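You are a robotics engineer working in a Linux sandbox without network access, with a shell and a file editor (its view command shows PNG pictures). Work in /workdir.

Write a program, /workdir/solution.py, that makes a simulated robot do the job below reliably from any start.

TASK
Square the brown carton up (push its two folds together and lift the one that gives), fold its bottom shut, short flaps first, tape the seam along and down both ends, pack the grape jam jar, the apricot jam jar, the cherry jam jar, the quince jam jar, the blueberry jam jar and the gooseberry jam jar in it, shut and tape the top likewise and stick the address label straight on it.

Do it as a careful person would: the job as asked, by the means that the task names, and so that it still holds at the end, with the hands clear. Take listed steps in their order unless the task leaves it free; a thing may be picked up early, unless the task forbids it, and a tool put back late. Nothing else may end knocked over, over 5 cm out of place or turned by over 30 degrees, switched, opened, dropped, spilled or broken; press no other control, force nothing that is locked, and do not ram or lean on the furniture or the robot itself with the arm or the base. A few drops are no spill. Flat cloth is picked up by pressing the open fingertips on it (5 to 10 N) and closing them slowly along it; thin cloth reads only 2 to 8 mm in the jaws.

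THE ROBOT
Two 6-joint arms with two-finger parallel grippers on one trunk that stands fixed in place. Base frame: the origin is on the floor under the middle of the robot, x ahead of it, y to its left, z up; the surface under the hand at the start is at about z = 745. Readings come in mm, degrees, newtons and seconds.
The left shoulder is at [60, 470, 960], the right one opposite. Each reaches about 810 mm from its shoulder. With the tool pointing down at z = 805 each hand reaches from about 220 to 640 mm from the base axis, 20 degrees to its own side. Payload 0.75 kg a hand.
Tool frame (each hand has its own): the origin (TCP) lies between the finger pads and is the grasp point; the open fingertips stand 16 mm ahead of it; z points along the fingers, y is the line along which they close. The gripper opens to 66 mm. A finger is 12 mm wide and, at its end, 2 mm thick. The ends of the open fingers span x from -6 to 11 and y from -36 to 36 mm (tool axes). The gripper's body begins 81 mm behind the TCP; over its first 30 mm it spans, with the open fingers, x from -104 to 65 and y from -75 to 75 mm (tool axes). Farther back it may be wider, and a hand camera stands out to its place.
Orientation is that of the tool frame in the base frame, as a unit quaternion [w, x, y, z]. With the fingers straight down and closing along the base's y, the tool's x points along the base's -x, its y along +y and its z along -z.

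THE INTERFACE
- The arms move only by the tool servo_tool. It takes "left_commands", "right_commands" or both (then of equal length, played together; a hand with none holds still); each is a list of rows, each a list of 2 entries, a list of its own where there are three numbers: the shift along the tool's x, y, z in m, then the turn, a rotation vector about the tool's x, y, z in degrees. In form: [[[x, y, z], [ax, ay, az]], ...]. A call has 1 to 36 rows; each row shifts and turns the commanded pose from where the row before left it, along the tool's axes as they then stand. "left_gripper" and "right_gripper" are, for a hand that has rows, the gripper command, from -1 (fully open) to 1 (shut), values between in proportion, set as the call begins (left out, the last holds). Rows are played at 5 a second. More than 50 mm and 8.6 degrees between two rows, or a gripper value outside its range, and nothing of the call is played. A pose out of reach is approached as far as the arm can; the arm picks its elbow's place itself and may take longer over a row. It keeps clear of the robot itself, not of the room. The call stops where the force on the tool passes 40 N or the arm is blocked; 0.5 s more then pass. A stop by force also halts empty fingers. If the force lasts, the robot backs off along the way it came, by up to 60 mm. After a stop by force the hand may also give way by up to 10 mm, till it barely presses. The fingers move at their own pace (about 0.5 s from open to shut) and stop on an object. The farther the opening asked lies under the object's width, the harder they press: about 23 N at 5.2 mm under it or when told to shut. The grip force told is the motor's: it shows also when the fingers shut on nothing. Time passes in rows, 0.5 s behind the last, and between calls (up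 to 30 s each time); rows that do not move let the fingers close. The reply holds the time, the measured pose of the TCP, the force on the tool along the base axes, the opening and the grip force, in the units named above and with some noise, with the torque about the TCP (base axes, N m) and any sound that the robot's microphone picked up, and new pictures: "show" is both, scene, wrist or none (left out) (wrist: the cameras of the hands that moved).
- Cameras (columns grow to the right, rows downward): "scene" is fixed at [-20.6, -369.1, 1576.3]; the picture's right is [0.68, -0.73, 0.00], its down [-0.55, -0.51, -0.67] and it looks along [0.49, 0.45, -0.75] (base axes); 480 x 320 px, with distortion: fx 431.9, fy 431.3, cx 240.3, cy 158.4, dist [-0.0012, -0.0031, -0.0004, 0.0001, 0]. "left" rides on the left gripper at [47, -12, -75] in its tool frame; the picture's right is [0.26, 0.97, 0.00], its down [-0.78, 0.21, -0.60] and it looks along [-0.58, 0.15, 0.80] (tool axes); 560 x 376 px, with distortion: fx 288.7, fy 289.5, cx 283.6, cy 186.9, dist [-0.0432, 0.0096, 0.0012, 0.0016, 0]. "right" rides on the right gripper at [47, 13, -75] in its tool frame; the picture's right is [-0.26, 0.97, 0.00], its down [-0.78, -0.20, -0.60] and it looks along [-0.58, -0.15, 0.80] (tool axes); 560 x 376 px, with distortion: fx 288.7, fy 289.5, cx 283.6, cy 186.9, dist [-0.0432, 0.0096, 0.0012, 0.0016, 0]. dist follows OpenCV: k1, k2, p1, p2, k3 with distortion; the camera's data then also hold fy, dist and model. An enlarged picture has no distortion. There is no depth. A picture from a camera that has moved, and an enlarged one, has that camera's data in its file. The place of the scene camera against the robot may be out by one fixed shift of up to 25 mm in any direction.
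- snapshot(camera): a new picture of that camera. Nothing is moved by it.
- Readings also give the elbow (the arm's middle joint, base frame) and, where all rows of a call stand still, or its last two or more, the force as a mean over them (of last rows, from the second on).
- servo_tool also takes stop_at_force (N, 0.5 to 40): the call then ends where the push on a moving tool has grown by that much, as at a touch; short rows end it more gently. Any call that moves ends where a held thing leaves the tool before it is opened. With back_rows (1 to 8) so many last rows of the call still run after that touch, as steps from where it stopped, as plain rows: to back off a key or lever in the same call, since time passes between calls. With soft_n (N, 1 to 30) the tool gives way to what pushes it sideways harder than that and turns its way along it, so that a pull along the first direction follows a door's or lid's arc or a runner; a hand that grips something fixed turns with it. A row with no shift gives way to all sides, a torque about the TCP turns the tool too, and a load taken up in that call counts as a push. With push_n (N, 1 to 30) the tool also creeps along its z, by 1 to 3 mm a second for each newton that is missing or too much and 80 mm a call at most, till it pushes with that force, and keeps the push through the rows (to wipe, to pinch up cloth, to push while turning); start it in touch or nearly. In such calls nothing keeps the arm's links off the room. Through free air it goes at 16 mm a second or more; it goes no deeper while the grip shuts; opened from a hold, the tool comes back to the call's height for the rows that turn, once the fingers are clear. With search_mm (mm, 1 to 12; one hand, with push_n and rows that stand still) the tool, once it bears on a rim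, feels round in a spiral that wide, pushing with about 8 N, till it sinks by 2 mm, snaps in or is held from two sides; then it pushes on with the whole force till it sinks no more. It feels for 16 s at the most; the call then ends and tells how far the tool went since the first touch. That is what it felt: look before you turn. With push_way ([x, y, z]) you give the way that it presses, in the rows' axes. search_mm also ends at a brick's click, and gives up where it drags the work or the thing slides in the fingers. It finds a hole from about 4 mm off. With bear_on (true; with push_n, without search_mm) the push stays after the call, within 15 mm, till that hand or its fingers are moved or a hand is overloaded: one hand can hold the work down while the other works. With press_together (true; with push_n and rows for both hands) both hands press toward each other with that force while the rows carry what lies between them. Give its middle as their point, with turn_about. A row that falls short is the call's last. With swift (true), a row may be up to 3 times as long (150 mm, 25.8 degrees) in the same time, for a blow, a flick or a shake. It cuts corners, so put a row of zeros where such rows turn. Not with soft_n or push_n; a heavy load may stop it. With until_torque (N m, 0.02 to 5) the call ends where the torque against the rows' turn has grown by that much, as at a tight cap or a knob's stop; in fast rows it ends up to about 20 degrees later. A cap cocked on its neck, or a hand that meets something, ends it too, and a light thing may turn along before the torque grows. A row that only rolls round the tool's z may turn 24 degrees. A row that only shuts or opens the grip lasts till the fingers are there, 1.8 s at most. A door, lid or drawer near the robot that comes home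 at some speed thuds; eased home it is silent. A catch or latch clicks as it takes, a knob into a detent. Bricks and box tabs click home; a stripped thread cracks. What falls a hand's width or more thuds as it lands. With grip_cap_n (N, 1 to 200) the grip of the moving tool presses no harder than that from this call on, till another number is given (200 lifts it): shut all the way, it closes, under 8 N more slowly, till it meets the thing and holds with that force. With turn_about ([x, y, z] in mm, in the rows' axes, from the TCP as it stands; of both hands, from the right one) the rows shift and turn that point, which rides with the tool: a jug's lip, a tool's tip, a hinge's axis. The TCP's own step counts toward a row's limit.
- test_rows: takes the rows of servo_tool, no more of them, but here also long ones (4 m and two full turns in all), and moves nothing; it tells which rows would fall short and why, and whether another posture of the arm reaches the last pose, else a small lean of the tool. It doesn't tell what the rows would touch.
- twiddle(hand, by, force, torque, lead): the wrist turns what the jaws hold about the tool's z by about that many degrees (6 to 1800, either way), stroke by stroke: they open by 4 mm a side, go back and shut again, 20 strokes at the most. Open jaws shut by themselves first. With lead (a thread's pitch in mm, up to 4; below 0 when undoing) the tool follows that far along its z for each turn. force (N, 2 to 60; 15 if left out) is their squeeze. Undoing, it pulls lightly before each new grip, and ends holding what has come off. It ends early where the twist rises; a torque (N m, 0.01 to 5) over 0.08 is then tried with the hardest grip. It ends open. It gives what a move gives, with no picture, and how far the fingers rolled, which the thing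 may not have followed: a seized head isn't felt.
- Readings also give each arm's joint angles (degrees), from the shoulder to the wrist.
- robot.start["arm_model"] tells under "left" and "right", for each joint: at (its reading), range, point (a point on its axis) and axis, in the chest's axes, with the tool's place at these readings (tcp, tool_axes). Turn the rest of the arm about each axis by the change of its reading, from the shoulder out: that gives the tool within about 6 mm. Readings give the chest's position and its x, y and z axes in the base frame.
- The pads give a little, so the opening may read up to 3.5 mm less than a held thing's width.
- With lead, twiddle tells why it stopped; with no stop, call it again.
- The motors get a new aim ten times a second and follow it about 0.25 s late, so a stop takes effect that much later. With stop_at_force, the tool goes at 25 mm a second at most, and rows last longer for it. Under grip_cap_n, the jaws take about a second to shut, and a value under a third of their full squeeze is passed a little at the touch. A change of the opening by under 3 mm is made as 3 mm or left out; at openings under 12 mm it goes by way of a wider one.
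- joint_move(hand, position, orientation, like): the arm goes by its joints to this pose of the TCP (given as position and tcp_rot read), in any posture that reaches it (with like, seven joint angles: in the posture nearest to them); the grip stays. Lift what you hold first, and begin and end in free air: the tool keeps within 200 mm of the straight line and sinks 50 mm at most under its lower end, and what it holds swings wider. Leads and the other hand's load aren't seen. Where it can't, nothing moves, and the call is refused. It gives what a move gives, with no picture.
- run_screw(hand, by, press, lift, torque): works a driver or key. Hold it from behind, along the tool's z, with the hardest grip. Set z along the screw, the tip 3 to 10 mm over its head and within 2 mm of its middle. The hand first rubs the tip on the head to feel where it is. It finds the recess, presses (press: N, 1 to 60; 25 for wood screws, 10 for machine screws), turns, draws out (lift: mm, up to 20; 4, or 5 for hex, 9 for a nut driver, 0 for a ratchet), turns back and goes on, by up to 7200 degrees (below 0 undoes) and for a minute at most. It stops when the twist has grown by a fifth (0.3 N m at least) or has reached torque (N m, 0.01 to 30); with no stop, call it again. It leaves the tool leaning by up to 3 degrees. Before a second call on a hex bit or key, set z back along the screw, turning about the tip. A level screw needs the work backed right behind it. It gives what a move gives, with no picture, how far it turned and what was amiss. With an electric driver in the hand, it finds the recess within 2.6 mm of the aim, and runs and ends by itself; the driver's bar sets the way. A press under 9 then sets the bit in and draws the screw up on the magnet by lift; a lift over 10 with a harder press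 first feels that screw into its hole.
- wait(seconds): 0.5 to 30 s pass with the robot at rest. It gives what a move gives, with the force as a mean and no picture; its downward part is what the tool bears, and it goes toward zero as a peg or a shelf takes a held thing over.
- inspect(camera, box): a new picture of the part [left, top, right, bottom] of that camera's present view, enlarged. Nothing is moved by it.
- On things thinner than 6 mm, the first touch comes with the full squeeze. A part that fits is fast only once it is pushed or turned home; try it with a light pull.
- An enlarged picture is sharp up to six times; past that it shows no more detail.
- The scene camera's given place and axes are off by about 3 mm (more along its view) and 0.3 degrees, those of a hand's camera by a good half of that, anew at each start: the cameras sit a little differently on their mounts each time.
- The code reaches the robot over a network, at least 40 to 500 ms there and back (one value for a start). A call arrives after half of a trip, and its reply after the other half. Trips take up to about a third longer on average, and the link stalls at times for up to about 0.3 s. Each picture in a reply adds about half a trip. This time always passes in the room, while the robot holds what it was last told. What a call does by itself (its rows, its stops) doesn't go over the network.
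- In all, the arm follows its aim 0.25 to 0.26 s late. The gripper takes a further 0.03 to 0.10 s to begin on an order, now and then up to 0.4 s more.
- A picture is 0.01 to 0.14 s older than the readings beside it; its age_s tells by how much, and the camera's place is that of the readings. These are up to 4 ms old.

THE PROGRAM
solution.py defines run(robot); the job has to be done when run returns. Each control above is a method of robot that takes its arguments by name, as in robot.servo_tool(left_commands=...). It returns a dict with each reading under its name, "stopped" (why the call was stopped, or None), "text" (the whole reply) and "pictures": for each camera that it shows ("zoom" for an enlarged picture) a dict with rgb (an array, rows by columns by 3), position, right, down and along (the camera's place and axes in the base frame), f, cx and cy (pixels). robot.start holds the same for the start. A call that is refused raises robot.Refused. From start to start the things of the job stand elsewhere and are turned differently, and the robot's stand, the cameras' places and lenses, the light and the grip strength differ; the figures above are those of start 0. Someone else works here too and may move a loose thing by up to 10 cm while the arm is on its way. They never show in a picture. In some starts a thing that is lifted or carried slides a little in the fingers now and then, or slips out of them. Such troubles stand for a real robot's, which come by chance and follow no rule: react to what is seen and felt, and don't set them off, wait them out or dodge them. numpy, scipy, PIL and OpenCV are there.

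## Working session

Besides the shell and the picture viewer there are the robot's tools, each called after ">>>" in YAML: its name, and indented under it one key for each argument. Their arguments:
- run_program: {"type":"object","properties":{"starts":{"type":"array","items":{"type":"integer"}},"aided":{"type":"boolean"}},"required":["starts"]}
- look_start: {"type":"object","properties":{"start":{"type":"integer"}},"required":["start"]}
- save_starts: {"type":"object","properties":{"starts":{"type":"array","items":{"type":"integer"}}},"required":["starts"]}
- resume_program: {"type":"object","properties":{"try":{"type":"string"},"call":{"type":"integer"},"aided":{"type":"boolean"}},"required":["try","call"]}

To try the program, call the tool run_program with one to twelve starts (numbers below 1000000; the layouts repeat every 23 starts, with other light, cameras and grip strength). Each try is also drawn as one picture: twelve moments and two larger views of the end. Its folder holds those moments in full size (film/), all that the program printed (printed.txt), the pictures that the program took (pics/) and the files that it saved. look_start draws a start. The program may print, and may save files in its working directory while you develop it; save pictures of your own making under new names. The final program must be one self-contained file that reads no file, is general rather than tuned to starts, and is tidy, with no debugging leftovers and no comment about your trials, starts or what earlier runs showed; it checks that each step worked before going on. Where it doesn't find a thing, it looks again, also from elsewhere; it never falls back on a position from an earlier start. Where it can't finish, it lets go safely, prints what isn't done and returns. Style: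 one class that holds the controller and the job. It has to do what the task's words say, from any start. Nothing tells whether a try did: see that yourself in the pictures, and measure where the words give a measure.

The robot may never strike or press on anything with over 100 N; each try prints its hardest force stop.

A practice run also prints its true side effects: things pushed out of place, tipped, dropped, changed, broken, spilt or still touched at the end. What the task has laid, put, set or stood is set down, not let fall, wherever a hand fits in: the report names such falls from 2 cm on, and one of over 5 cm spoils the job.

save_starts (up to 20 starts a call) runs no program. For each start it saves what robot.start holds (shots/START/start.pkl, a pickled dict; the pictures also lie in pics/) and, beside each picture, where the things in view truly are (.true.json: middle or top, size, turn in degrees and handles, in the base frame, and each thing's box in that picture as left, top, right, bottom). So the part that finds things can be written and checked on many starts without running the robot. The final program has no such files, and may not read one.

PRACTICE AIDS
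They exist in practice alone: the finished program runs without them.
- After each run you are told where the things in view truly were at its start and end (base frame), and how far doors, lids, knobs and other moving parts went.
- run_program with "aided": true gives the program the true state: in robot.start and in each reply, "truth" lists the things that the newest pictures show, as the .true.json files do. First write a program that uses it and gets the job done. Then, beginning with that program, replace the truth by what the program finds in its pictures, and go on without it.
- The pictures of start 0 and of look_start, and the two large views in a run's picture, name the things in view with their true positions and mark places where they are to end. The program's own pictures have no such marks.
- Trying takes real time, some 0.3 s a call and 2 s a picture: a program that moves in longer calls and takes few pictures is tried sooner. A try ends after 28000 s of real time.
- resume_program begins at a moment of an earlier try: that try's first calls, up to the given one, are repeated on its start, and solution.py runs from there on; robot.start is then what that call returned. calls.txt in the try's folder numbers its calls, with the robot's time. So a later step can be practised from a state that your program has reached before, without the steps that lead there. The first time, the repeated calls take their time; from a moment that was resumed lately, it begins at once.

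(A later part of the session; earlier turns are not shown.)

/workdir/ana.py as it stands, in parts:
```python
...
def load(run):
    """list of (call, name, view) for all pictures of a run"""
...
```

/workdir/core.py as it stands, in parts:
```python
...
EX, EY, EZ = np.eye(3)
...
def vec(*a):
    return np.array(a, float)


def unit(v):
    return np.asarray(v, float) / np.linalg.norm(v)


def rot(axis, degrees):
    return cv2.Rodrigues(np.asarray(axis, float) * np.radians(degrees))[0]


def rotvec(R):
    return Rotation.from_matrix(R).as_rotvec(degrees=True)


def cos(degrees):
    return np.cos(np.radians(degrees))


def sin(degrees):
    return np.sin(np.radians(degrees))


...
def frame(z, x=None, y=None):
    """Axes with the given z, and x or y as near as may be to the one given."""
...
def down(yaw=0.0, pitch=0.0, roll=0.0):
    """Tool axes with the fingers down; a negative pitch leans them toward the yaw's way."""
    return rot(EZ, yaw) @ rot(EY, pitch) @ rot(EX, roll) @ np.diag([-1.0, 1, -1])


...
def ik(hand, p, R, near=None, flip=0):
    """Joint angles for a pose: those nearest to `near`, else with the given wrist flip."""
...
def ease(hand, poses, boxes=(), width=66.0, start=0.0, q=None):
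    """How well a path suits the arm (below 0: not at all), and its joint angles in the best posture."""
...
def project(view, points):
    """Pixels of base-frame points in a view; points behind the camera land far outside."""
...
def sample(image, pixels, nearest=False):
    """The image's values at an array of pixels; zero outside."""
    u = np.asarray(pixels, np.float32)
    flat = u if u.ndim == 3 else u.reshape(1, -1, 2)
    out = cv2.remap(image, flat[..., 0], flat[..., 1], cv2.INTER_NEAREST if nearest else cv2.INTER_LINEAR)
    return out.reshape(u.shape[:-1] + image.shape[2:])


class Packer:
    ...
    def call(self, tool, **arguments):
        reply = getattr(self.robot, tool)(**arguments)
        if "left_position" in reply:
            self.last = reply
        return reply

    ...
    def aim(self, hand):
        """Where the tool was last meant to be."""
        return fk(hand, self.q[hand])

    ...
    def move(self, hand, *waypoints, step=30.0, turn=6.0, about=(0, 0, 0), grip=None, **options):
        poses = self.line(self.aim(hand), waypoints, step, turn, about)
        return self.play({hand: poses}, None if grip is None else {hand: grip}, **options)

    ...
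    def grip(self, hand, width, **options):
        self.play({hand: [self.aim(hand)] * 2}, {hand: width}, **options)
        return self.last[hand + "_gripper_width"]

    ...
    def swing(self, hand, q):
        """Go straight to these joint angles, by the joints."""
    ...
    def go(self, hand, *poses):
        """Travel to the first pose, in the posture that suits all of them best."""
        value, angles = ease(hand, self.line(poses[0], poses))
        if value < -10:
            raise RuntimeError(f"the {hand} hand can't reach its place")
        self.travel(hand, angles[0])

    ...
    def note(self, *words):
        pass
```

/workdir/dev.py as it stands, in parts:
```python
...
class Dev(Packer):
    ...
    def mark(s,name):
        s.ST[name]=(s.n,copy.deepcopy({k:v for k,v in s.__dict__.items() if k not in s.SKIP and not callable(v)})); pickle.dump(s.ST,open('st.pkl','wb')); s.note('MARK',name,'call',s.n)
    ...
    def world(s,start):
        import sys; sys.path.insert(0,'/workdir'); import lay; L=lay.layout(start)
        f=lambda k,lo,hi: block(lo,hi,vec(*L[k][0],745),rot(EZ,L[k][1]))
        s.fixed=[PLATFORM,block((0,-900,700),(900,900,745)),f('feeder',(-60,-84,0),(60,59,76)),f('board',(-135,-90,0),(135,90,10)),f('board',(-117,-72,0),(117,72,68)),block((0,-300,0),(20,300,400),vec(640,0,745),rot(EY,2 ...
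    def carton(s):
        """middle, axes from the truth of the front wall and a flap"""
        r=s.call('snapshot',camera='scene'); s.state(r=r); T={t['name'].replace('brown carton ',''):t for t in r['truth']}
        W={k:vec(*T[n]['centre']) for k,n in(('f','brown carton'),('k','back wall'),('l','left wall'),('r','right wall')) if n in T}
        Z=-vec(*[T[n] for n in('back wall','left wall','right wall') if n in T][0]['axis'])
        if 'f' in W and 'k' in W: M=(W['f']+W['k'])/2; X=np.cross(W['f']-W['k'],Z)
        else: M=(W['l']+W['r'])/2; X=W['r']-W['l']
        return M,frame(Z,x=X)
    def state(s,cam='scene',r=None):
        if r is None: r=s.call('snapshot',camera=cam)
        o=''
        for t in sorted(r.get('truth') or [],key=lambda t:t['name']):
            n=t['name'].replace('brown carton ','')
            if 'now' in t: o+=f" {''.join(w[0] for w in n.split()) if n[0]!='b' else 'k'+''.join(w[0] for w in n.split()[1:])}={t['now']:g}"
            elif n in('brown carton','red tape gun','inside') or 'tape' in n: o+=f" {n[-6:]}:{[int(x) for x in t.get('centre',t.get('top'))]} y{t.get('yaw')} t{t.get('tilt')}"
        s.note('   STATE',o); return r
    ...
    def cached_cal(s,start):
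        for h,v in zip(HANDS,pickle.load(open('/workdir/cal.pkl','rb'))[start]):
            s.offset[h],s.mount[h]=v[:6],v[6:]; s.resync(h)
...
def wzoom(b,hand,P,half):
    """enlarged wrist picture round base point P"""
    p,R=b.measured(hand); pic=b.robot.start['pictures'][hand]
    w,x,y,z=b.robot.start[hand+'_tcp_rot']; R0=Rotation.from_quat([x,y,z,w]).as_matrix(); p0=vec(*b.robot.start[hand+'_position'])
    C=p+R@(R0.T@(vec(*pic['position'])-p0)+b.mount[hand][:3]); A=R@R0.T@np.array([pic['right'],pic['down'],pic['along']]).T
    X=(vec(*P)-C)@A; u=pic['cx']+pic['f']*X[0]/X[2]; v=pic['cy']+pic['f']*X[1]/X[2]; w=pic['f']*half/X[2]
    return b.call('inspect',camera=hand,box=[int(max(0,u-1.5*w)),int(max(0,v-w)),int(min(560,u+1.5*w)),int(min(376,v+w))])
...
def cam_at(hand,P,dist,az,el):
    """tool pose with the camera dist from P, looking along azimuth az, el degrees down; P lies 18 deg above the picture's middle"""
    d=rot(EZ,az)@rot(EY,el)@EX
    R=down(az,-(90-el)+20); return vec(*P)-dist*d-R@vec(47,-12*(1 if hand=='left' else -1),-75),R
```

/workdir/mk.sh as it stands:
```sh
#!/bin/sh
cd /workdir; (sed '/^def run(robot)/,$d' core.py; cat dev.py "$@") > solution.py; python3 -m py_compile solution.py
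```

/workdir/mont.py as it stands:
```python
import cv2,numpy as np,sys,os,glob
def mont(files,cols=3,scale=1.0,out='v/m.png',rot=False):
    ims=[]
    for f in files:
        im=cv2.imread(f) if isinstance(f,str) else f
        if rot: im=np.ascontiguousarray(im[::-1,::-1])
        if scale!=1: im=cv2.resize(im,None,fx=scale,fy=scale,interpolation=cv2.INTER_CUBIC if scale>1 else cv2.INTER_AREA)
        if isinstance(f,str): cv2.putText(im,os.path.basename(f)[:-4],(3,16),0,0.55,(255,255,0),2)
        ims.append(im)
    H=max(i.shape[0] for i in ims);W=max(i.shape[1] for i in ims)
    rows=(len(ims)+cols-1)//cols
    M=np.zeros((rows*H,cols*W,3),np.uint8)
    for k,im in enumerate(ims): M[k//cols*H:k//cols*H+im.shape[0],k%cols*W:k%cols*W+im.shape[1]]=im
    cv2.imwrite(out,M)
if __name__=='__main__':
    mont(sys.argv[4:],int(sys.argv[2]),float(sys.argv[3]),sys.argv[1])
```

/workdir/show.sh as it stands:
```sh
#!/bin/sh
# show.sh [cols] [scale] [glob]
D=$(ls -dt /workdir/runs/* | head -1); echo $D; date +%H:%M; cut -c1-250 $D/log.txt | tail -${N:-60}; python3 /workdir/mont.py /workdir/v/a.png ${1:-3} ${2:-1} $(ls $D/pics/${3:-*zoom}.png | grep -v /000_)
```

>>> resume_program:
  try: "022_start19"
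  call: 32
  aided: true

```text
start 19: the program ran to its end; ended at 124 s after 13 calls; force stops 0; side effects: jam carton left is still touched; picture: runs/023_start19/film.png
truly, at the start (base frame, mm): grape jam jar middle [599.0, 369.0, 783.0], turned 124.0 degrees; brown carton inside top [440.0, -54.0, 818.0], turned 89.0 degrees; apricot jam jar middle [559.0, 449.0, 783.0], turned 102.0 degrees; cherry jam jar middle [520.0, 330.0, 783.0], turned 136.0 degrees; quince jam jar middle [480.0, 410.0, 783.0], turned 111.0 degrees; blueberry jam jar middle [441.0, 291.0, 783.0], turned 116.0 degrees; gooseberry jam jar middle [401.0, 371.0, 783.0], turned 128.0 degrees; address label middle [484.0, -235.0, 820.0], turned -90.0 degrees; brown carton back top flap middle [317.0, 88.0, 756.0], turned to 0.0 degrees (shut 90.0, open 0.0); brown carton front top flap middle [314.0, -51.0, 747.0], turned to 0.0 degrees (shut 90.0, open 0.0); brown carton back wall middle [401.0, 87.0, 756.0], turned to 178.0 degrees (shut 90.0, open 0.0); brown carton left top flap middle [317.0, -82.0, 753.0], turned to 0.0 degrees (shut 90.0, open 0.0); brown carton left wall middle [397.0, -83.0, 753.0], turned to 2.0 degrees (shut 90.0, open 0.0); brown carton right wall middle [401.0, 117.0, 749.0], turned to 2.0 degrees (shut 90.0, open 0.0); brown carton back bottom flap middle [484.0, 85.0, 756.0], turned to 0.0 degrees (shut 90.0, open 0.0); brown carton front bottom flap middle [481.0, -55.0, 747.0], turned to 0.0 degrees (shut 90.0, open 0.0)
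truly, at the end (base frame, mm): grape jam jar middle [599.0, 369.0, 783.0], turned 124.0 degrees; brown carton inside top [367.0, -120.0, 819.0], turned 99.0 degrees; apricot jam jar middle [559.0, 449.0, 783.0], turned 102.0 degrees; cherry jam jar middle [520.0, 330.0, 783.0], turned 136.0 degrees; quince jam jar middle [480.0, 410.0, 783.0], turned 111.0 degrees; blueberry jam jar middle [441.0, 291.0, 783.0], turned 116.0 degrees; gooseberry jam jar middle [401.0, 371.0, 783.0], turned 128.0 degrees; address label middle [484.0, -235.0, 820.0], turned -90.0 degrees; brown carton left wall middle [333.0, -175.0, 798.0], turned to 42.7 degrees (shut 90.0, open 0.0); brown carton left top flap middle [254.0, -187.0, 797.0], turned to 0.4 degrees (shut 90.0, open 0.0); brown carton left bottom flap middle [412.0, -162.0, 796.0], turned to 3.2 degrees (shut 90.0, open 0.0); brown carton back wall middle [310.0, -24.0, 846.0], turned to 137.3 degrees (shut 90.0, open 0.0); brown carton front top flap middle [243.0, -139.0, 747.0], turned to 0.9 degrees (shut 90.0, open 0.0); brown carton right wall middle [302.0, 25.0, 795.0], turned to 42.7 degrees (shut 90.0, open 0.0); brown carton back top flap middle [227.0, -37.0, 846.0], turned to -0.8 degrees (shut 90.0, open 0.0); brown carton right bottom flap middle [381.0, 37.0, 795.0], turned to 0.9 degrees (shut 90.0, open 0.0)
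truly, parts that move: brown carton back top flap turns from 90 (shut) to 0 (open) degrees: 0 at the start, -6.2 to 0.5 on the way, -0.8 at the end; brown carton front top flap turns from 90 (shut) to 0 (open) degrees: 0 at the start, 0 to 0.9 on the way, 0.9 at the end; brown carton back wall turns from 90 (shut) to 0 (open) degrees: 178 at the start, 45 to 178 on the way, 137.3 at the end; brown carton left top flap turns from 90 (shut) to 0 (open) degrees: 0 at the start, 0 to 0.4 on the way, 0.4 at the end; brown carton left wall turns from 90 (shut) to 0 (open) degrees: 2 at the start, 2 to 135 on the way, 42.7 at the end; brown carton right wall turns from 90 (shut) to 0 (open) degrees: 2 at the start, 2 to 88.3 on the way, 42.7 at the end; brown carton back bottom flap turns from 90 (shut) to 0 (open) degrees: 0 at the start, -17.7 to 0 on the way, -5 at the end; brown carton front bottom flap turns from 90 (shut) to 0 (open) degrees: 0 at the start, 0 to 1 on the way, 0.1 at the end
```

```bash
cd /workdir && ./show.sh 3 1 '*scene'
```

```text
/workdir/runs/023_start19
01:34
33 play t92 |l [361 60 1004] e[2 -3 8] r[-1 -1 0] F[4 -4 0] w40
   STATE  carton:[317, -78, 747] y102.0 t0 kbf=-5.2 ktf=0.5 kw=91.7 lbf=9.7 ltf=0.4 lw=88.3 rbf=0.9 rw=88.3
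[316.5 -76.  818.5] [[-0.2  0.  -1. ]
 [ 1.  -0.  -0.2]
 [-0.  -1.  -0. ]]
carton room 3.864431806895766
left 45.10593646520641 (25, 30, -1) [ 42.7  31.3 128.3 -56.5 -57.3  50.2] [ 37.   26.  145.1 -32.1 -70.1 -57.6]
right 16.359690096907073 (45, -15, -1) [  18.8   23.3  114.9 -126.9  -63.1   68.7] [ 56.1  26.9 148.5   9.4 -75.1 -79.9]
35 swing t97 |l [288 144 992] e[1 -3 -1] r[0 0 0] F[6 -6 -3] w40
36 swing t99 |l [286 74 837] e[0 3 2] r[0 0 0] F[-4 5 6] w40
37 swing t104 |r [349 -223 921] e[-1 -2 1] r[0 0 0] F[-9 -4 0] w0
38 swing t105 |r [354 -222 855] e[5 -1 6] r[0 -1 0] F[2 0 3] w0
39 play t107 |l [290 50 835] e[0 1 -1] r[0 0 0] F[1 0 -1] w66 |r [344 -200 848] e[0 0 -1] r[0 0 0] F[-4 -1 -2] w66
40 play t110 |l [294 33 834] e[0 2 -3] r[0 0 0] F[0 0 -1] w66 |r [344 -184 848] e[3 -3 0] r[0 0 0] F[2 -1 -1] w66
   STATE  carton:[316, -94, 773] y106.0 t15 kbf=-5.2 kw=117.6 lbf=9.6 ltf=0.4 lw=62.4 rbf=0.9 rtf=1.5 rw=62.4
41 play t114 |l [302 69 907] e[-1 0 -1] r[0 0 0] F[-1 0 -1] w66 |r [323 -146 926] e[2 0 1] r[0 0 0] F[3 1 -2] w66
   STATE  carton:[325, -106, 747] y99.0 t0 kbf=-5.1 ktf=0.5 kw=105.7 ltf=0.4 lw=74.3 rbf=0.9 rtf=1.4 rw=74.3
42 play t118 |l [321 111 861] e[2 2 -1] r[0 0 1] F[1 2 1] w66 |r [312 -107 865] e[-2 2 2] r[0 0 0] F[-1 -1 3] w66
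   STATE  carton:[326, -127, 749] y99.0 t1 kbf=-5 ktf=-6.2 kw=150.4 ftf=0.9 inside:[368, -122, 821] y99.0 tNone lbf=2 ltf=0.4 lw=29.6
43 play t121 |l [320 126 863] e[1 2 -2] r[0 0 0] F[2 0 -6] w66 |r [314 -124 867] e[0 0 2] r[0 0 0] F[0 -1 1] w66
44 play t123 |l [317 155 862] e[-2 0 -2] r[0 0 0] F[-2 1 -3] w66 |r [314 -155 867] e[0 0 1] r[0 0 0] F[1 -2 -3] w66
   STATE  carton:[326, -126, 747] y99.0 t0 ktf=-0.8 kw=137.3 ftf=0.9 inside:[367, -120, 819] y99.0 tNone lbf=3.2 ltf=0.4 lw=42.7 rw=42.7
   STATE  carton:[326, -126, 747] y99.0 t0 ktf=-0.8 kw=137.3 ftf=0.9 inside:[367, -120, 819] y99.0 tNone lbf=3.2 ltf=0.4 lw=42.7 rw=42.7
[318.  -75.  796.5] [[-0.1  0.1 -1. ]
 [ 0.7 -0.7 -0.1]
 [-0.7 -0.7 -0. ]]
MARK up call 45
```

```bash
cd /workdir && python3 mont.py v/a.png 3 1.3 runs/023_start19/pics/0{34,40,41,42,44}_scene.png; ls runs/023_start19/film
```

```text
00_16s.png
01_29s.png
02_40s.png
03_45s.png
04_59s.png
05_73s.png
06_88s.png
07_99s.png
08_110s.png
09_114s.png
10_123s.png
11_124s.png[ WARN:0@0.007] global loadsave.cpp:275 findDecoder imread_('runs/023_start19/pics/034_scene.png'): can't open/read file: check file path/integrity
Traceback (most recent call last):
  File "/workdir/mont.py", line 16, in <module>
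    mont(sys.argv[4:],int(sys.argv[2]),float(sys.argv[3]),sys.argv[1])
    ~~~~^^^^^^^^^^^^^^^^^^^^^^^^^^^^^^^^^^^^^^^^^^^^^^^^^^^^^^^^^^^^^^
  File "/workdir/mont.py", line 7, in mont
    if scale!=1: im=cv2.resize(im,None,fx=scale,fy=scale,interpolation=cv2.INTER_CUBIC if scale>1 else cv2.INTER_AREA)
                    ~~~~~~~~~~^^^^^^^^^^^^^^^^^^^^^^^^^^^^^^^^^^^^^^^^^^^^^^^^^^^^^^^^^^^^^^^^^^^^^^^^^^^^^^^^^^^^^^^^
cv2.error: OpenCV(4.12.0) /io/opencv/modules/imgproc/src/resize.cpp:4208: error: (-215:Assertion failed) !ssize.empty() in function 'resize'
```

View /workdir/v/a.png

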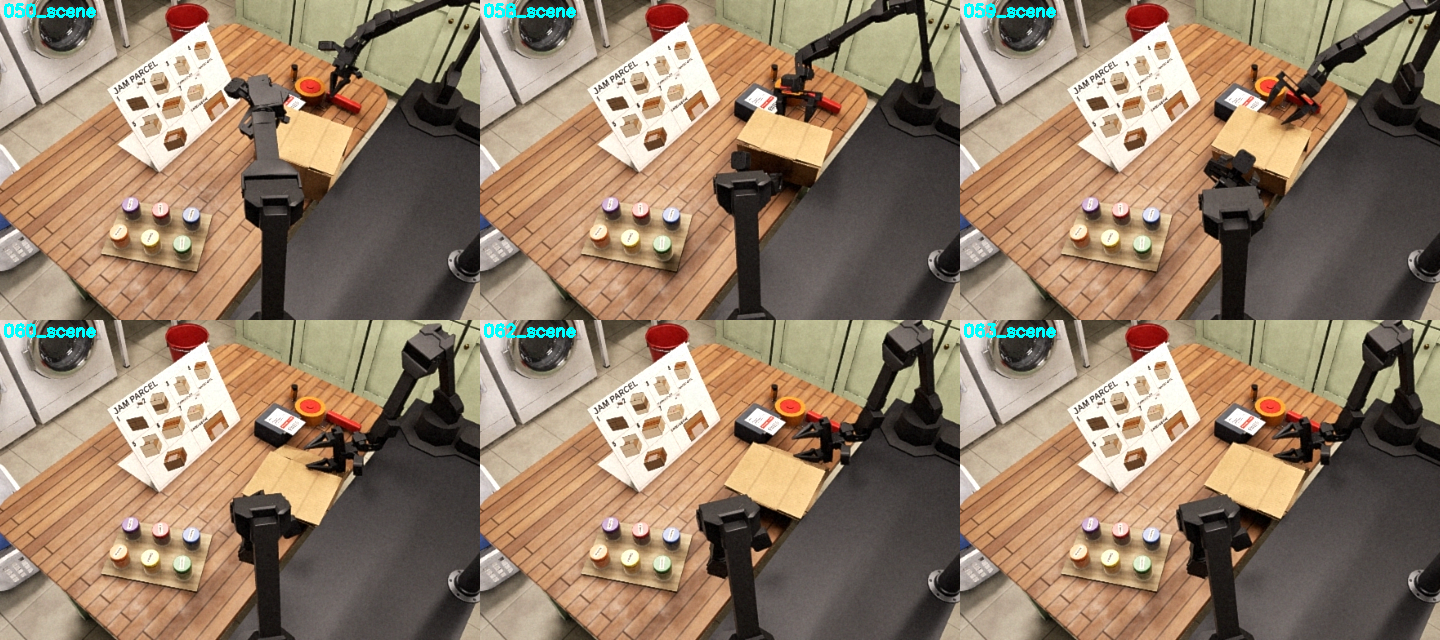

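```bash
cd /workdir && cat > e10.py <<'E'
RESUME=('014_start19','a')
def job(b):
    b.world(19)
    b.move('right',(b.aim('right')[0]+vec(0,-40,130),None)); b.move('left',(b.aim('left')[0]+vec(0,40,130),None)); b.state()
    P=vec(350,0,745+12.5+16)
    b.go('left',(P+60*EZ,down(90)),(P,down(90)),(P,down(50)))
    b.move('left',(P+10*EZ,None),grip=66)
    for dz in (-1,-4,-8):
        b.state(r=b.move('left',(P+dz*EZ,down(90)),step=3,show='scene'))
        b.state(r=b.move('left',(P+dz*EZ+40*EX,None),step=8,show='scene'))
        b.state(r=b.move('left',(P+dz*EZ+40*EX,down(60)),step=8,turn=3,show='scene'))
        b.state(r=b.move('left',(P+dz*EZ,down(90)),step=8,turn=3,show='scene'))
E
./mk.sh sk.py e10.py
```

```text
(no output)
```

>>> resume_program:
  try: "014_start19"
  call: 7
  aided: true

```text
start 19: the program ran to its end; ended at 64 s after 17 calls; force stops 0; side effects: jam carton back is still touched; picture: runs/024_start19/film.png
truly, at the start (base frame, mm): grape jam jar middle [599.0, 369.0, 783.0], turned 124.0 degrees; brown carton inside top [440.0, -54.0, 818.0], turned 89.0 degrees; apricot jam jar middle [559.0, 449.0, 783.0], turned 102.0 degrees; cherry jam jar middle [520.0, 330.0, 783.0], turned 136.0 degrees; quince jam jar middle [480.0, 410.0, 783.0], turned 111.0 degrees; blueberry jam jar middle [441.0, 291.0, 783.0], turned 116.0 degrees; gooseberry jam jar middle [401.0, 371.0, 783.0], turned 128.0 degrees; address label middle [484.0, -235.0, 820.0], turned -90.0 degrees; brown carton back top flap middle [317.0, 88.0, 756.0], turned to 0.0 degrees (shut 90.0, open 0.0); brown carton front top flap middle [314.0, -51.0, 747.0], turned to 0.0 degrees (shut 90.0, open 0.0); brown carton back wall middle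 [401.0, 87.0, 756.0], turned to 178.0 degrees (shut 90.0, open 0.0); brown carton left top flap middle [317.0, -82.0, 753.0], turned to 0.0 degrees (shut 90.0, open 0.0); brown carton left wall middle [397.0, -83.0, 753.0], turned to 2.0 degrees (shut 90.0, open 0.0); brown carton right wall middle [401.0, 117.0, 749.0], turned to 2.0 degrees (shut 90.0, open 0.0); brown carton back bottom flap middle [484.0, 85.0, 756.0], turned to 0.0 degrees (shut 90.0, open 0.0); brown carton front bottom flap middle [481.0, -55.0, 747.0], turned to 0.0 degrees (shut 90.0, open 0.0)
truly, at the end (base frame, mm): brown carton middle [334.0, -94.0, 747.0], turned 82.0 degrees; grape jam jar middle [599.0, 369.0, 783.0], turned 124.0 degrees; brown carton inside top [376.0, -99.0, 818.0], turned 82.0 degrees; apricot jam jar middle [559.0, 449.0, 783.0], turned 102.0 degrees; cherry jam jar middle [520.0, 330.0, 783.0], turned 136.0 degrees; quince jam jar middle [480.0, 410.0, 783.0], turned 111.0 degrees; blueberry jam jar middle [441.0, 291.0, 783.0], turned 116.0 degrees; gooseberry jam jar middle [401.0, 371.0, 783.0], turned 128.0 degrees; address label middle [484.0, -235.0, 820.0], turned -90.0 degrees; brown carton back wall middle [354.0, 45.0, 756.0], turned to 178.0 degrees (shut 90.0, open 0.0); brown carton back bottom flap middle [437.0, 33.0, 756.0], turned to 0.0 degrees (shut 90.0, open 0.0); brown carton back top flap middle [271.0, 57.0, 755.0], turned to 0.5 degrees (shut 90.0, open 0.0); brown carton front bottom flap middle [417.0, -105.0, 747.0], turned to 0.0 degrees (shut 90.0, open 0.0); brown carton right top flap middle [279.0, 86.0, 749.0], turned to -0.0 degrees (shut 90.0, open 0.0); brown carton left wall middle [330.0, -123.0, 753.0], turned to 2.0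 degrees (shut 90.0, open 0.0); brown carton front top flap middle [251.0, -82.0, 747.0], turned to 0.0 degrees (shut 90.0, open 0.0)
truly, parts that move: brown carton back top flap turns from 90 (shut) to 0 (open) degrees: 0 at the start, 0 to 0.5 on the way, 0.5 at the end; brown carton front top flap turns from 90 (shut) to 0 (open) degrees: 0 at the start, 0 to 0 on the way, 0 at the end; brown carton back wall turns from 90 (shut) to 0 (open) degrees: 178 at the start, 178 to 178 on the way, 178 at the end; brown carton left top flap turns from 90 (shut) to 0 (open) degrees: 0 at the start, 0 to 0.4 on the way, 0.4 at the end; brown carton left wall turns from 90 (shut) to 0 (open) degrees: 2 at the start, 2 to 2 on the way, 2 at the end; brown carton right wall turns from 90 (shut) to 0 (open) degrees: 2 at the start, 2 to 2 on the way, 2 at the end; brown carton back bottom flap turns from 90 (shut) to 0 (open) degrees: 0 at the start, 0 to 0 on the way, 0 at the end; brown carton front bottom flap turns from 90 (shut) to 0 (open) degrees: 0 at the start, 0 to 0 on the way, 0 at the end
```

```bash
cd /workdir && ./show.sh 4 1 '*scene' | cut -c1-130
```

```text
/workdir/runs/024_start19
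01:36
8 play t19 |r [299 -209 922] e[1 -2 0] r[0 0 0] F[-1 -3 -1] w0
9 play t21 |l [297 241 925] e[-1 0 3] r[0 0 0] F[-5 3 -1] w0
   STATE  carton:[352, -71, 747] y86.0 t0 ktf=0.5 kw=178 ftf=0 inside:[394, -73, 818] y86.0 tNone lbf=0 ltf=0.4 lw=2 rtf=-0
11 swing t24 |l [351 2 839] e[1 2 6] r[0 0 0] F[-8 14 1] w0
12 play t26 |l [352 0 784] e[2 0 1] r[0 0 0] F[-1 2 0] w66
13 play t29 |l [352 1 775] e[2 1 3] r[0 0 0] F[-7 12 1] w66
   STATE  carton:[352, -71, 747] y86.0 t0 kbf=0 ktf=0.5 kw=178 fbf=0 ftf=0 inside:[394, -73, 818] y86.0 tNone ltf=0.4 lw=2
14 play t31 |l [391 -2 775] e[1 -2 2] r[0 0 0] F[0 0 0] w66
   STATE  carton:[352, -71, 747] y86.0 t0 kbf=0 ktf=0.5 kw=178 fbf=0 ftf=0 inside:[394, -73, 818] y86.0 tNone lbf=0 lw=2
15 play t35 |l [389 -1 773] e[-1 -1 0] r[0 0 0] F[-2 3 0] w66
   STATE  carton:[352, -71, 747] y86.0 t0 kbf=0 ktf=0.5 kw=178 fbf=0 ftf=0 inside:[394, -73, 818] y86.0 tNone lbf=0 lw=2
16 play t39 |l [352 1 774] e[2 1 1] r[0 0 0] F[-4 6 0] w66
   STATE  carton:[340, -77, 747] y89.0 t0 kbf=0 ktf=0.5 kw=178 fbf=0 ftf=0 inside:[382, -77, 818] y89.0 tNone lbf=0 lw=2
17 play t41 |l [352 1 774] e[2 1 4] r[0 0 0] F[-6 8 2] w66
   STATE  carton:[340, -77, 747] y89.0 t0 kbf=0 ktf=0.5 kw=178 fbf=0 ftf=0 inside:[382, -77, 818] y89.0 tNone lbf=0 lw=2
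18 play t44 |l [386 -4 773] e[-4 -4 3] r[0 0 0] F[8 -13 4] w66
   STATE  carton:[354, -81, 747] y80.0 t0 kbf=0 ktf=0.5 kw=178 fbf=0 ftf=0 lbf=0 lw=2 rtf=-0
19 play t47 |l [388 -3 773] e[-2 -3 3] r[-1 0 0] F[-1 0 1] w66
   STATE  carton:[354, -76, 747] y80.0 t0 kbf=0 ktf=0.5 kw=178 fbf=0 ftf=0 lbf=0 lw=2 rtf=-0
20 play t51 |l [353 1 773] e[3 1 3] r[0 0 0] F[-4 8 1] w66
   STATE  carton:[331, -87, 747] y84.0 t0 kbf=0 ktf=0.5 kw=178 fbf=0 ftf=0 lbf=0 lw=2 rtf=-0
21 play t53 |l [352 -1 773] e[2 -1 7] r[0 0 0] F[0 2 6] w66
   STATE  carton:[331, -88, 747] y84.0 t0 kbf=0 ktf=0.5 kw=178 fbf=0 ftf=0 lbf=0 lw=2 rtf=-0
22 play t56 |l [383 -8 773] e[-7 -8 7] r[-1 0 -1] F[-3 1 4] w66
   STATE  carton:[353, -95, 747] y79.0 t0 kbf=0 ktf=0.5 kw=178 fbf=0 ftf=0 lbf=0 lw=2 rtf=-0
23 play t60 |l [385 -8 773] e[-5 -8 8] r[-1 0 -1] F[-2 0 2] w66
   STATE  carton:[353, -86, 747] y77.0 t0 kbf=0 ktf=0.5 kw=178 fbf=0 ftf=0 lbf=0 lw=2 rtf=-0
24 play t64 |l [360 2 774] e[10 2 8] r[-1 -1 1] F[7 -8 5] w66
   STATE  carton:[334, -94, 747] y82.0 t0 kbf=0 ktf=0.5 kw=178 fbf=0 ftf=0 lbf=0 lw=2 rtf=-0
```

```bash
cd /workdir
python3 - <<'E'
import pickle,glob,json
for r in ('008_start4','008_start13','008_start19'):
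    v,o,m,T=pickle.load(open(f'/workdir/runs/{r}/views.pkl','rb'))
    print(r,[k for k in T if 'flap' not in k and 'jar' not in k]); print(T.get('red tape gun'))
for s in range(23):
    for f in glob.glob(f'/workdir/shots/{s}/pics/*.true.json'):
        for t in json.load(open(f))['things']:
            if 'gun' in t['name']: print(s,t['centre'],t['yaw'],t['handles'])
E
cat > t2.py <<'E'
from ana import *
ims=[]
for r in ('008_start4','008_start13','008_start19'):
    V,o,m,T=pickle.load(open(f'/workdir/runs/{r}/views.pkl','rb'))
    x,y=np.meshgrid(np.arange(850,130,-2.),np.arange(750,-750,-2.),indexing='ij'); P=np.stack([x,y,x*0+745],-1)
    S=[]
    for v in V:
        u=project(v,P); im=sample(v['rgb'],u).astype(float); ok=sample(v['clear'],u,True)>0; im[~ok]=np.nan; S.append(im)
    M=np.nan_to_num(np.nanmedian(S,0)).astype(np.uint8)[...,::-1].copy()
    ims.append(M)
cv2.imwrite('v/a.png',np.vstack(ims))
E
python3 t2.py 2>/dev/null
```

```text
008_start4 ['inside', 'address label', 'left wall', 'back wall', 'red tape gun', 'label feeder', 'brown carton']
{'name': 'red tape gun', 'centre': [363.0, -420.0, 774.0], 'size': [307.0, 125.0, 58.0], 'yaw': -7.0, 'tilt': 0, 'foot_top_z': [745.0, 803.0], 'handles': [[268.0, -425.0, 774.0]]}
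008_start13 ['brown carton', 'inside', 'address label', 'left wall', 'back wall', 'red tape gun', 'label feeder']
{'name': 'red tape gun', 'centre': [397.0, -544.0, 774.0], 'size': [307.0, 125.0, 58.0], 'yaw': -6.0, 'tilt': 0, 'foot_top_z': [745.0, 803.0], 'handles': [[302.0, -552.0, 774.0]]}
008_start19 ['inside', 'address label', 'back wall', 'left wall', 'right wall', 'brown carton', 'red tape gun', 'label feeder']
{'name': 'red tape gun', 'centre': [430.0, -385.0, 774.0], 'size': [307.0, 125.0, 58.0], 'yaw': 0.0, 'tilt': 0, 'foot_top_z': [745.0, 803.0], 'handles': [[337.0, -402.0, 774.0]]}
```

View /workdir/v/a.png

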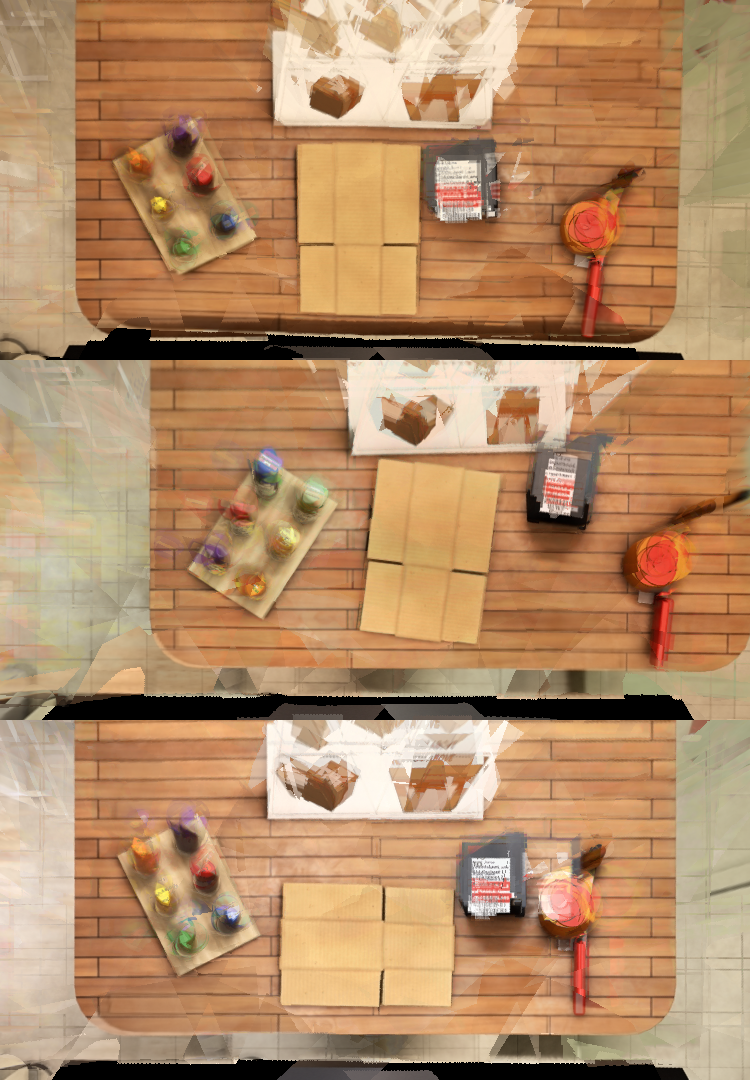

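```bash
cd /workdir
cat > e11.py <<'E'
def job(b):
    b.cached_cal(4); b.world(4)
    b.swing('left',ik('left',vec(300,400,1050),down(0,0)))
    t=b.T['inside']; Rc=rot(EZ,t['yaw']); ex,ey=Rc[:,0],Rc[:,1]; c=vec(*t['top'])+Rc@vec(70,42,0); c[2]=745
    b.note(c,t)
    A=c-170*ex; 
    for P,az,el in ((A-70*ey,90,35),(A-70*ey,60,75),(c-30*ex-80*ey,90,70)):
        try:
            b.go('right',cam_at('right',P+5*EZ,170,az,el)); b.grip('right',66); wzoom(b,'right',P+5*EZ,45)
        except RuntimeError as e: b.note(e)
    b.state(); b.note({k:v for k,v in b.T.items() if 'wall' in k or k in('brown carton','label feeder')}); b.mark('a')
E
./mk.sh sk.py e11.py
```

```text
(no output)
```

>>> run_program:
  starts: [4]
  aided: true

```text
start 4: the program ran to its end; ended at 2 s after 2 calls; force stops 0; side effects: none; picture: runs/025_start4/film.png
truly, at the start (base frame, mm): grape jam jar middle [544.0, 383.0, 783.0], turned 126.0 degrees; brown carton inside top [317.0, -5.0, 818.0], turned 0.0 degrees; apricot jam jar middle [503.0, 463.0, 783.0], turned 104.0 degrees; cherry jam jar middle [467.0, 342.0, 783.0], turned 138.0 degrees; quince jam jar middle [425.0, 422.0, 783.0], turned 113.0 degrees; blueberry jam jar middle [389.0, 301.0, 783.0], turned 118.0 degrees; gooseberry jam jar middle [347.0, 381.0, 783.0], turned 130.0 degrees; address label middle [443.0, -176.0, 820.0], turned -87.0 degrees; brown carton left wall middle [286.0, 37.0, 753.0], turned to 2.0 degrees (shut 90.0, open 0.0); brown carton left bottom flap middle [287.0, -43.0, 753.0], turned to 0.0 degrees (shut 90.0, open 0.0); brown carton left top flap middle [286.0, 116.0, 753.0], turned to 0.0 degrees (shut 90.0, open 0.0); brown carton front bottom flap middle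 [317.0, -47.0, 747.0], turned to 0.0 degrees (shut 90.0, open 0.0); brown carton front top flap middle [316.0, 121.0, 747.0], turned to 0.0 degrees (shut 90.0, open 0.0); brown carton back wall middle [456.0, 38.0, 756.0], turned to 178.0 degrees (shut 90.0, open 0.0); brown carton back bottom flap middle [457.0, -46.0, 756.0], turned to 0.0 degrees (shut 90.0, open 0.0); brown carton back top flap middle [456.0, 121.0, 756.0], turned to 0.0 degrees (shut 90.0, open 0.0)
truly, at the end (base frame, mm): grape jam jar middle [544.0, 383.0, 783.0], turned 126.0 degrees; brown carton inside top [317.0, -5.0, 818.0], turned 0.0 degrees; apricot jam jar middle [503.0, 463.0, 783.0], turned 104.0 degrees; cherry jam jar middle [467.0, 342.0, 783.0], turned 138.0 degrees; quince jam jar middle [425.0, 422.0, 783.0], turned 113.0 degrees; blueberry jam jar middle [389.0, 301.0, 783.0], turned 118.0 degrees; gooseberry jam jar middle [347.0, 381.0, 783.0], turned 130.0 degrees; address label middle [443.0, -176.0, 820.0], turned -87.0 degrees; brown carton left wall middle [286.0, 37.0, 753.0], turned to 2.0 degrees (shut 90.0, open 0.0); brown carton left bottom flap middle [287.0, -43.0, 753.0], turned to 0.0 degrees (shut 90.0, open 0.0); brown carton left top flap middle [286.0, 116.0, 753.0], turned to 0.0 degrees (shut 90.0, open 0.0); brown carton front bottom flap middle [317.0, -47.0, 747.0], turned to 0.0 degrees (shut 90.0, open 0.0); brown carton front top flap middle [316.0, 121.0, 747.0], turned to 0.0 degrees (shut 90.0, open 0.0); brown carton back wall middle [456.0, 38.0, 756.0], turned to 178.0 degrees (shut 90.0, open 0.0); brown carton back bottom flap middle [457.0, -46.0, 756.0], turned to 0.0 degrees (shut 90.0, open 0.0); brown carton back top flap middle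 [456.0, 121.0, 756.0], turned to 0.0 degrees (shut 90.0, open 0.0)
truly, parts that move: brown carton left wall turns from 90 (shut) to 0 (open) degrees: 2 at the start, 2 to 2 on the way, 2 at the end; brown carton left bottom flap turns from 90 (shut) to 0 (open) degrees: 0 at the start, 0 to 0 on the way, 0 at the end; brown carton left top flap turns from 90 (shut) to 0 (open) degrees: 0 at the start, 0 to 0 on the way, 0 at the end; brown carton front bottom flap turns from 90 (shut) to 0 (open) degrees: 0 at the start, 0 to 0 on the way, 0 at the end; brown carton front top flap turns from 90 (shut) to 0 (open) degrees: 0 at the start, 0 to 0 on the way, 0 at the end; brown carton back wall turns from 90 (shut) to 0 (open) degrees: 178 at the start, 178 to 178 on the way, 178 at the end; brown carton back bottom flap turns from 90 (shut) to 0 (open) degrees: 0 at the start, 0 to 0 on the way, 0 at the end; brown carton back top flap turns from 90 (shut) to 0 (open) degrees: 0 at the start, 0 to 0 on the way, 0 at the end
EXC
```

```bash
cd /workdir && ./show.sh 3 1; tail -2 $(ls -dt runs/* | head -1)/log.txt
```

```text
/workdir/runs/025_start4
01:42
1 swing t1 |l [300 401 1046] e[0 1 -4] r[0 1 0] F[0 1 -5] w66
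[387.  37. 745.] {'name': 'brown carton inside', 'top': [317.0, -5.0, 818.0], 'size': [188.0, 128.0], 'yaw': 0.0}
Traceback (most recent call last):
  File "solution.py", line 620, in run
    try: job(b)
         ~~~^^^
  File "solution.py", line 679, in job
    b.go('right',cam_at('right',P+5*EZ,170,az,el)); b.grip('right',66); wzoom(b,'right',P+5*EZ,45)
    ~~~~^^^^^^^^^^^^^^^^^^^^^^^^^^^^^^^^^^^^^^^^^^
  File "solution.py", line 424, in go
    self.travel(hand, angles[0])
    ~~~~~~~~~~~^^^^^^^^^^^^^^^^^
  File "solution.py", line 417, in travel
    self.swing(hand, q)
    ~~~~~~~~~~^^^^^^^^^
  File "solution.py", line 586, in swing
    r=super().swing(h,q); s.rep('swing',[h],r,{h:fk(h,q)});
  File "solution.py", line 367, in swing
    reply = self.call("joint_move", hand=hand, position=position.tolist(), orientation=[w, x, y, z],
  File "solution.py", line 564, in call
    r=super().call(tool,**a); s.n+=1; s.absorb(r)
  File "solution.py", line 253, in call
    reply = getattr(self.robot, tool)(**arguments)
Refused: it found no way there; nothing moved

Refused: it found no way there; nothing moved
ls: cannot access '/workdir/runs/025_start4/pics/*zoom.png': No such file or directory
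Traceback (most recent call last):
  File "/workdir/mont.py", line 16, in <module>
    mont(sys.argv[4:],int(sys.argv[2]),float(sys.argv[3]),sys.argv[1])
    ~~~~^^^^^^^^^^^^^^^^^^^^^^^^^^^^^^^^^^^^^^^^^^^^^^^^^^^^^^^^^^^^^^
  File "/workdir/mont.py", line 10, in mont
    H=max(i.shape[0] for i in ims);W=max(i.shape[1] for i in ims)
ValueError: max() iterable argument is empty
```

View /workdir/v/a.png

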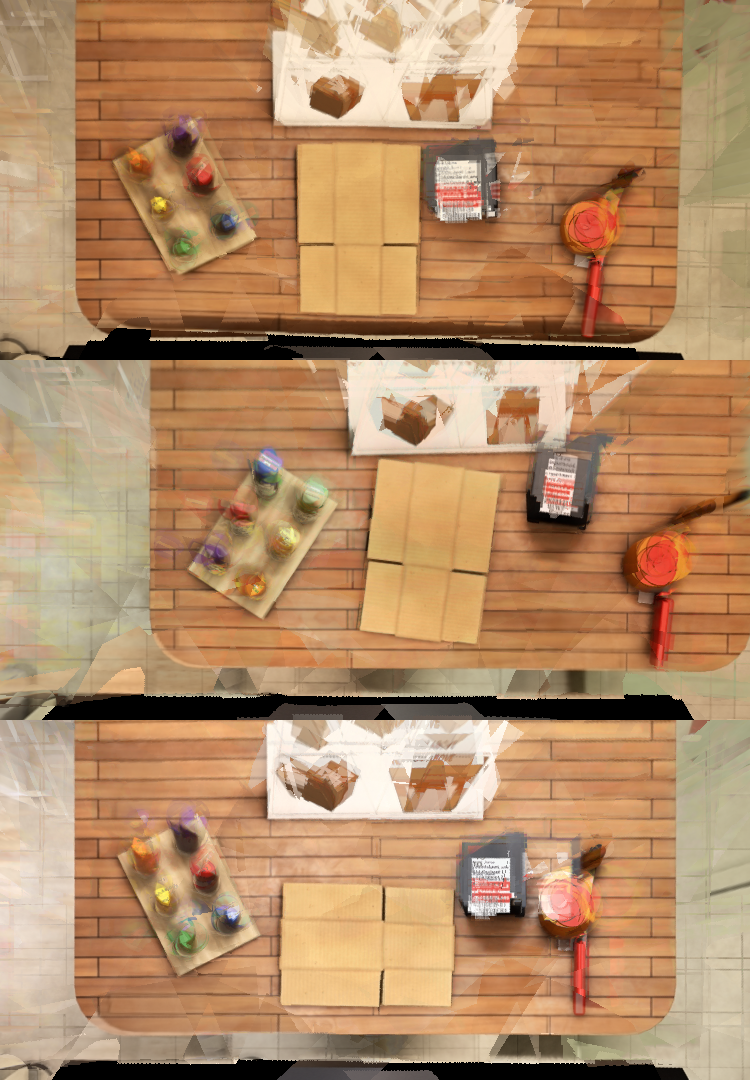

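```bash
cd /workdir && sed -i 's#^D=\$(ls#rm -f /workdir/v/a.png; D=$(ls#; s#grep -v /000_)#grep -v /000_) 2>/dev/null#' show.sh && cat > e11.py <<'E'
def hook_pose(P,ex,side,elev,tilt,turn,cam,width=66):
    """lowest inner tip corner of the far finger at P; the hand comes from the given side of the fold"""
    ey=np.cross(EZ,ex)*side
    m=unit(-ex*cos(turn)-ey*sin(turn))*cos(tilt)+EZ*sin(tilt)
    flat=unit(np.cross(EZ,m)); flat*=np.sign(flat@ey); up=np.cross(m,flat); up*=np.sign(up[2])
    back=flat*cos(elev)+up*sin(elev)
    y=m*cos(5)-back*sin(5); z=-(back*cos(5)+m*sin(5))
    R=frame(z,y=cam*y)
    return P-16*z+y*width/2+6*R[:,0]*np.sign(R[2,0]),R
def stop_pose(P,yaw,lean):
    R=down(yaw,-lean); return P-16*R[:,2]+6*R[:,0]+12*sin(max(lean,0))*EZ,R
def job(b):
    b.cached_cal(4); b.world(4)
    b.swing('left',ik('left',vec(300,400,1050),down(0,0)))
    t=b.T['inside']; yaw=t['yaw']; Rc=rot(EZ,yaw); ex,ey=Rc[:,0],Rc[:,1]; c=vec(*t['top'])+Rc@vec(70,42,0); c[2]=745
    A=c-170*ex; B=c+170*ex+6.5*EZ
    for P,az,el in ((A-75*ey,130,45),(A-75*ey,120,80),(c-30*ex-80*ey,90,75)):
        try:
            b.go('right',cam_at('right',P+5*EZ,190,az,el)); b.grip('right',66); wzoom(b,'right',P+5*EZ,45)
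        except Exception as e: b.note(e)
    b.state(); b.note(b.T.get('label feeder'))
    res=[]
    for elev,tilt,turn,cam in itertools.product((35,45,55,65,75),(6,),(0,8,16),(1,-1)):
        f=lambda P:hook_pose(P,ex,1,elev,tilt,turn,cam)
        P=[f(B+18*ex+20*EZ),f(B+18*ex)]+[f(c+(40+140*cos(th)+min(th/1.5,60))*ex+(4+140*sin(th))*EZ) for th in range(2,136,19)]
        v,Q=ease('left',P,b.fixed[:1]+b.fixed[2:]); res.append((round(v),elev,tilt,turn,cam))
    b.note(sorted(res,reverse=True)[:12])
    b.go('right',stop_pose(A-64*ey+25*ex+100*EZ,yaw,0)); b.grip('right',0); b.mark('a')
    for yw,lean in ((0,0),(0,-5),(90,0),(45,0)):
      o=''
      for x in (205,212,219,226,233):
        (p0,R0),(p,R)=b.command['right'],stop_pose(vec(x+6,-27,745),yw,lean)
        r=b.call('test_rows',right_commands=[[(R0.T@(p-p0)/1000).tolist(),rotvec(R0.T@R).tolist()]]); o+=f" | {p[0]:.0f}: "+r['text'][:110]
      b.note(yw,lean,o)
E
./mk.sh sk.py e11.py
```

```text
(no output)
```

>>> run_program:
  starts: [4]
  aided: true

```text
start 4: the program ran to its end; ended at 31 s after 34 calls; force stops 0; side effects: none; picture: runs/026_start4/film.png
truly, at the start (base frame, mm): grape jam jar middle [544.0, 383.0, 783.0], turned 126.0 degrees; brown carton inside top [317.0, -5.0, 818.0], turned 0.0 degrees; apricot jam jar middle [503.0, 463.0, 783.0], turned 104.0 degrees; cherry jam jar middle [467.0, 342.0, 783.0], turned 138.0 degrees; quince jam jar middle [425.0, 422.0, 783.0], turned 113.0 degrees; blueberry jam jar middle [389.0, 301.0, 783.0], turned 118.0 degrees; gooseberry jam jar middle [347.0, 381.0, 783.0], turned 130.0 degrees; address label middle [443.0, -176.0, 820.0], turned -87.0 degrees; brown carton left wall middle [286.0, 37.0, 753.0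], turned to 2.0 degrees (shut 90.0, open 0.0); brown carton left bottom flap middle [287.0, -43.0, 753.0], turned to 0.0 degrees (shut 90.0, open 0.0); brown carton left top flap middle [286.0, 116.0, 753.0], turned to 0.0 degrees (shut 90.0, open 0.0); brown carton front bottom flap middle [317.0, -47.0, 747.0], turned to 0.0 degrees (shut 90.0, open 0.0); brown carton front top flap middle [316.0, 121.0, 747.0], turned to 0.0 degrees (shut 90.0, open 0.0); brown carton back wall middle [456.0, 38.0, 756.0], turned to 178.0 degrees (shut 90.0, open 0.0); brown carton back bottom flap middle [457.0, -46.0, 756.0], turned to 0.0 degrees (shut 90.0, open 0.0); brown carton back top flap middle [456.0, 121.0, 756.0], turned to 0.0 degrees (shut 90.0, open 0.0)
truly, at the end (base frame, mm): brown carton middle [317.0, 37.0, 747.0], turned 0.0 degrees; grape jam jar middle [544.0, 383.0, 783.0], turned 126.0 degrees; brown carton inside top [317.0, -5.0, 818.0], turned 0.0 degrees; apricot jam jar middle [503.0, 463.0, 783.0], turned 104.0 degrees; cherry jam jar middle [467.0, 342.0, 783.0], turned 138.0 degrees; quince jam jar middle [425.0, 422.0, 783.0], turned 113.0 degrees; blueberry jam jar middle [389.0, 301.0, 783.0], turned 118.0 degrees; gooseberry jam jar middle [347.0, 381.0, 783.0], turned 130.0 degrees; address label middle [443.0, -176.0, 820.0], turned -87.0 degrees; brown carton left bottom flap middle [287.0, -43.0, 753.0], turned to 0.0 degrees (shut 90.0, open 0.0); brown carton left wall middle [286.0, 37.0, 753.0], turned to 2.0 degrees (shut 90.0, open 0.0); brown carton front bottom flap middle [317.0, -47.0, 747.0], turned to 0.0 degrees (shut 90.0, open 0.0); brown carton left top flap middle [286.0, 116.0, 753.0], turned to 0.0 degrees (shut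 90.0, open 0.0); brown carton front top flap middle [316.0, 121.0, 747.0], turned to 0.0 degrees (shut 90.0, open 0.0); brown carton back bottom flap middle [457.0, -46.0, 756.0], turned to 0.0 degrees (shut 90.0, open 0.0); brown carton back wall middle [456.0, 38.0, 756.0], turned to 178.0 degrees (shut 90.0, open 0.0)
truly, parts that move: brown carton left wall turns from 90 (shut) to 0 (open) degrees: 2 at the start, 2 to 2 on the way, 2 at the end; brown carton left bottom flap turns from 90 (shut) to 0 (open) degrees: 0 at the start, 0 to 0 on the way, 0 at the end; brown carton left top flap turns from 90 (shut) to 0 (open) degrees: 0 at the start, 0 to 0 on the way, 0 at the end; brown carton front bottom flap turns from 90 (shut) to 0 (open) degrees: 0 at the start, 0 to 0 on the way, 0 at the end; brown carton front top flap turns from 90 (shut) to 0 (open) degrees: 0 at the start, 0 to 0 on the way, 0 at the end; brown carton back wall turns from 90 (shut) to 0 (open) degrees: 178 at the start, 178 to 178 on the way, 178 at the end; brown carton back bottom flap turns from 90 (shut) to 0 (open) degrees: 0 at the start, 0 to 0 on the way, 0 at the end; brown carton back top flap turns from 90 (shut) to 0 (open) degrees: 0 at the start, 0 to 0 on the way, 0 at the end
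```

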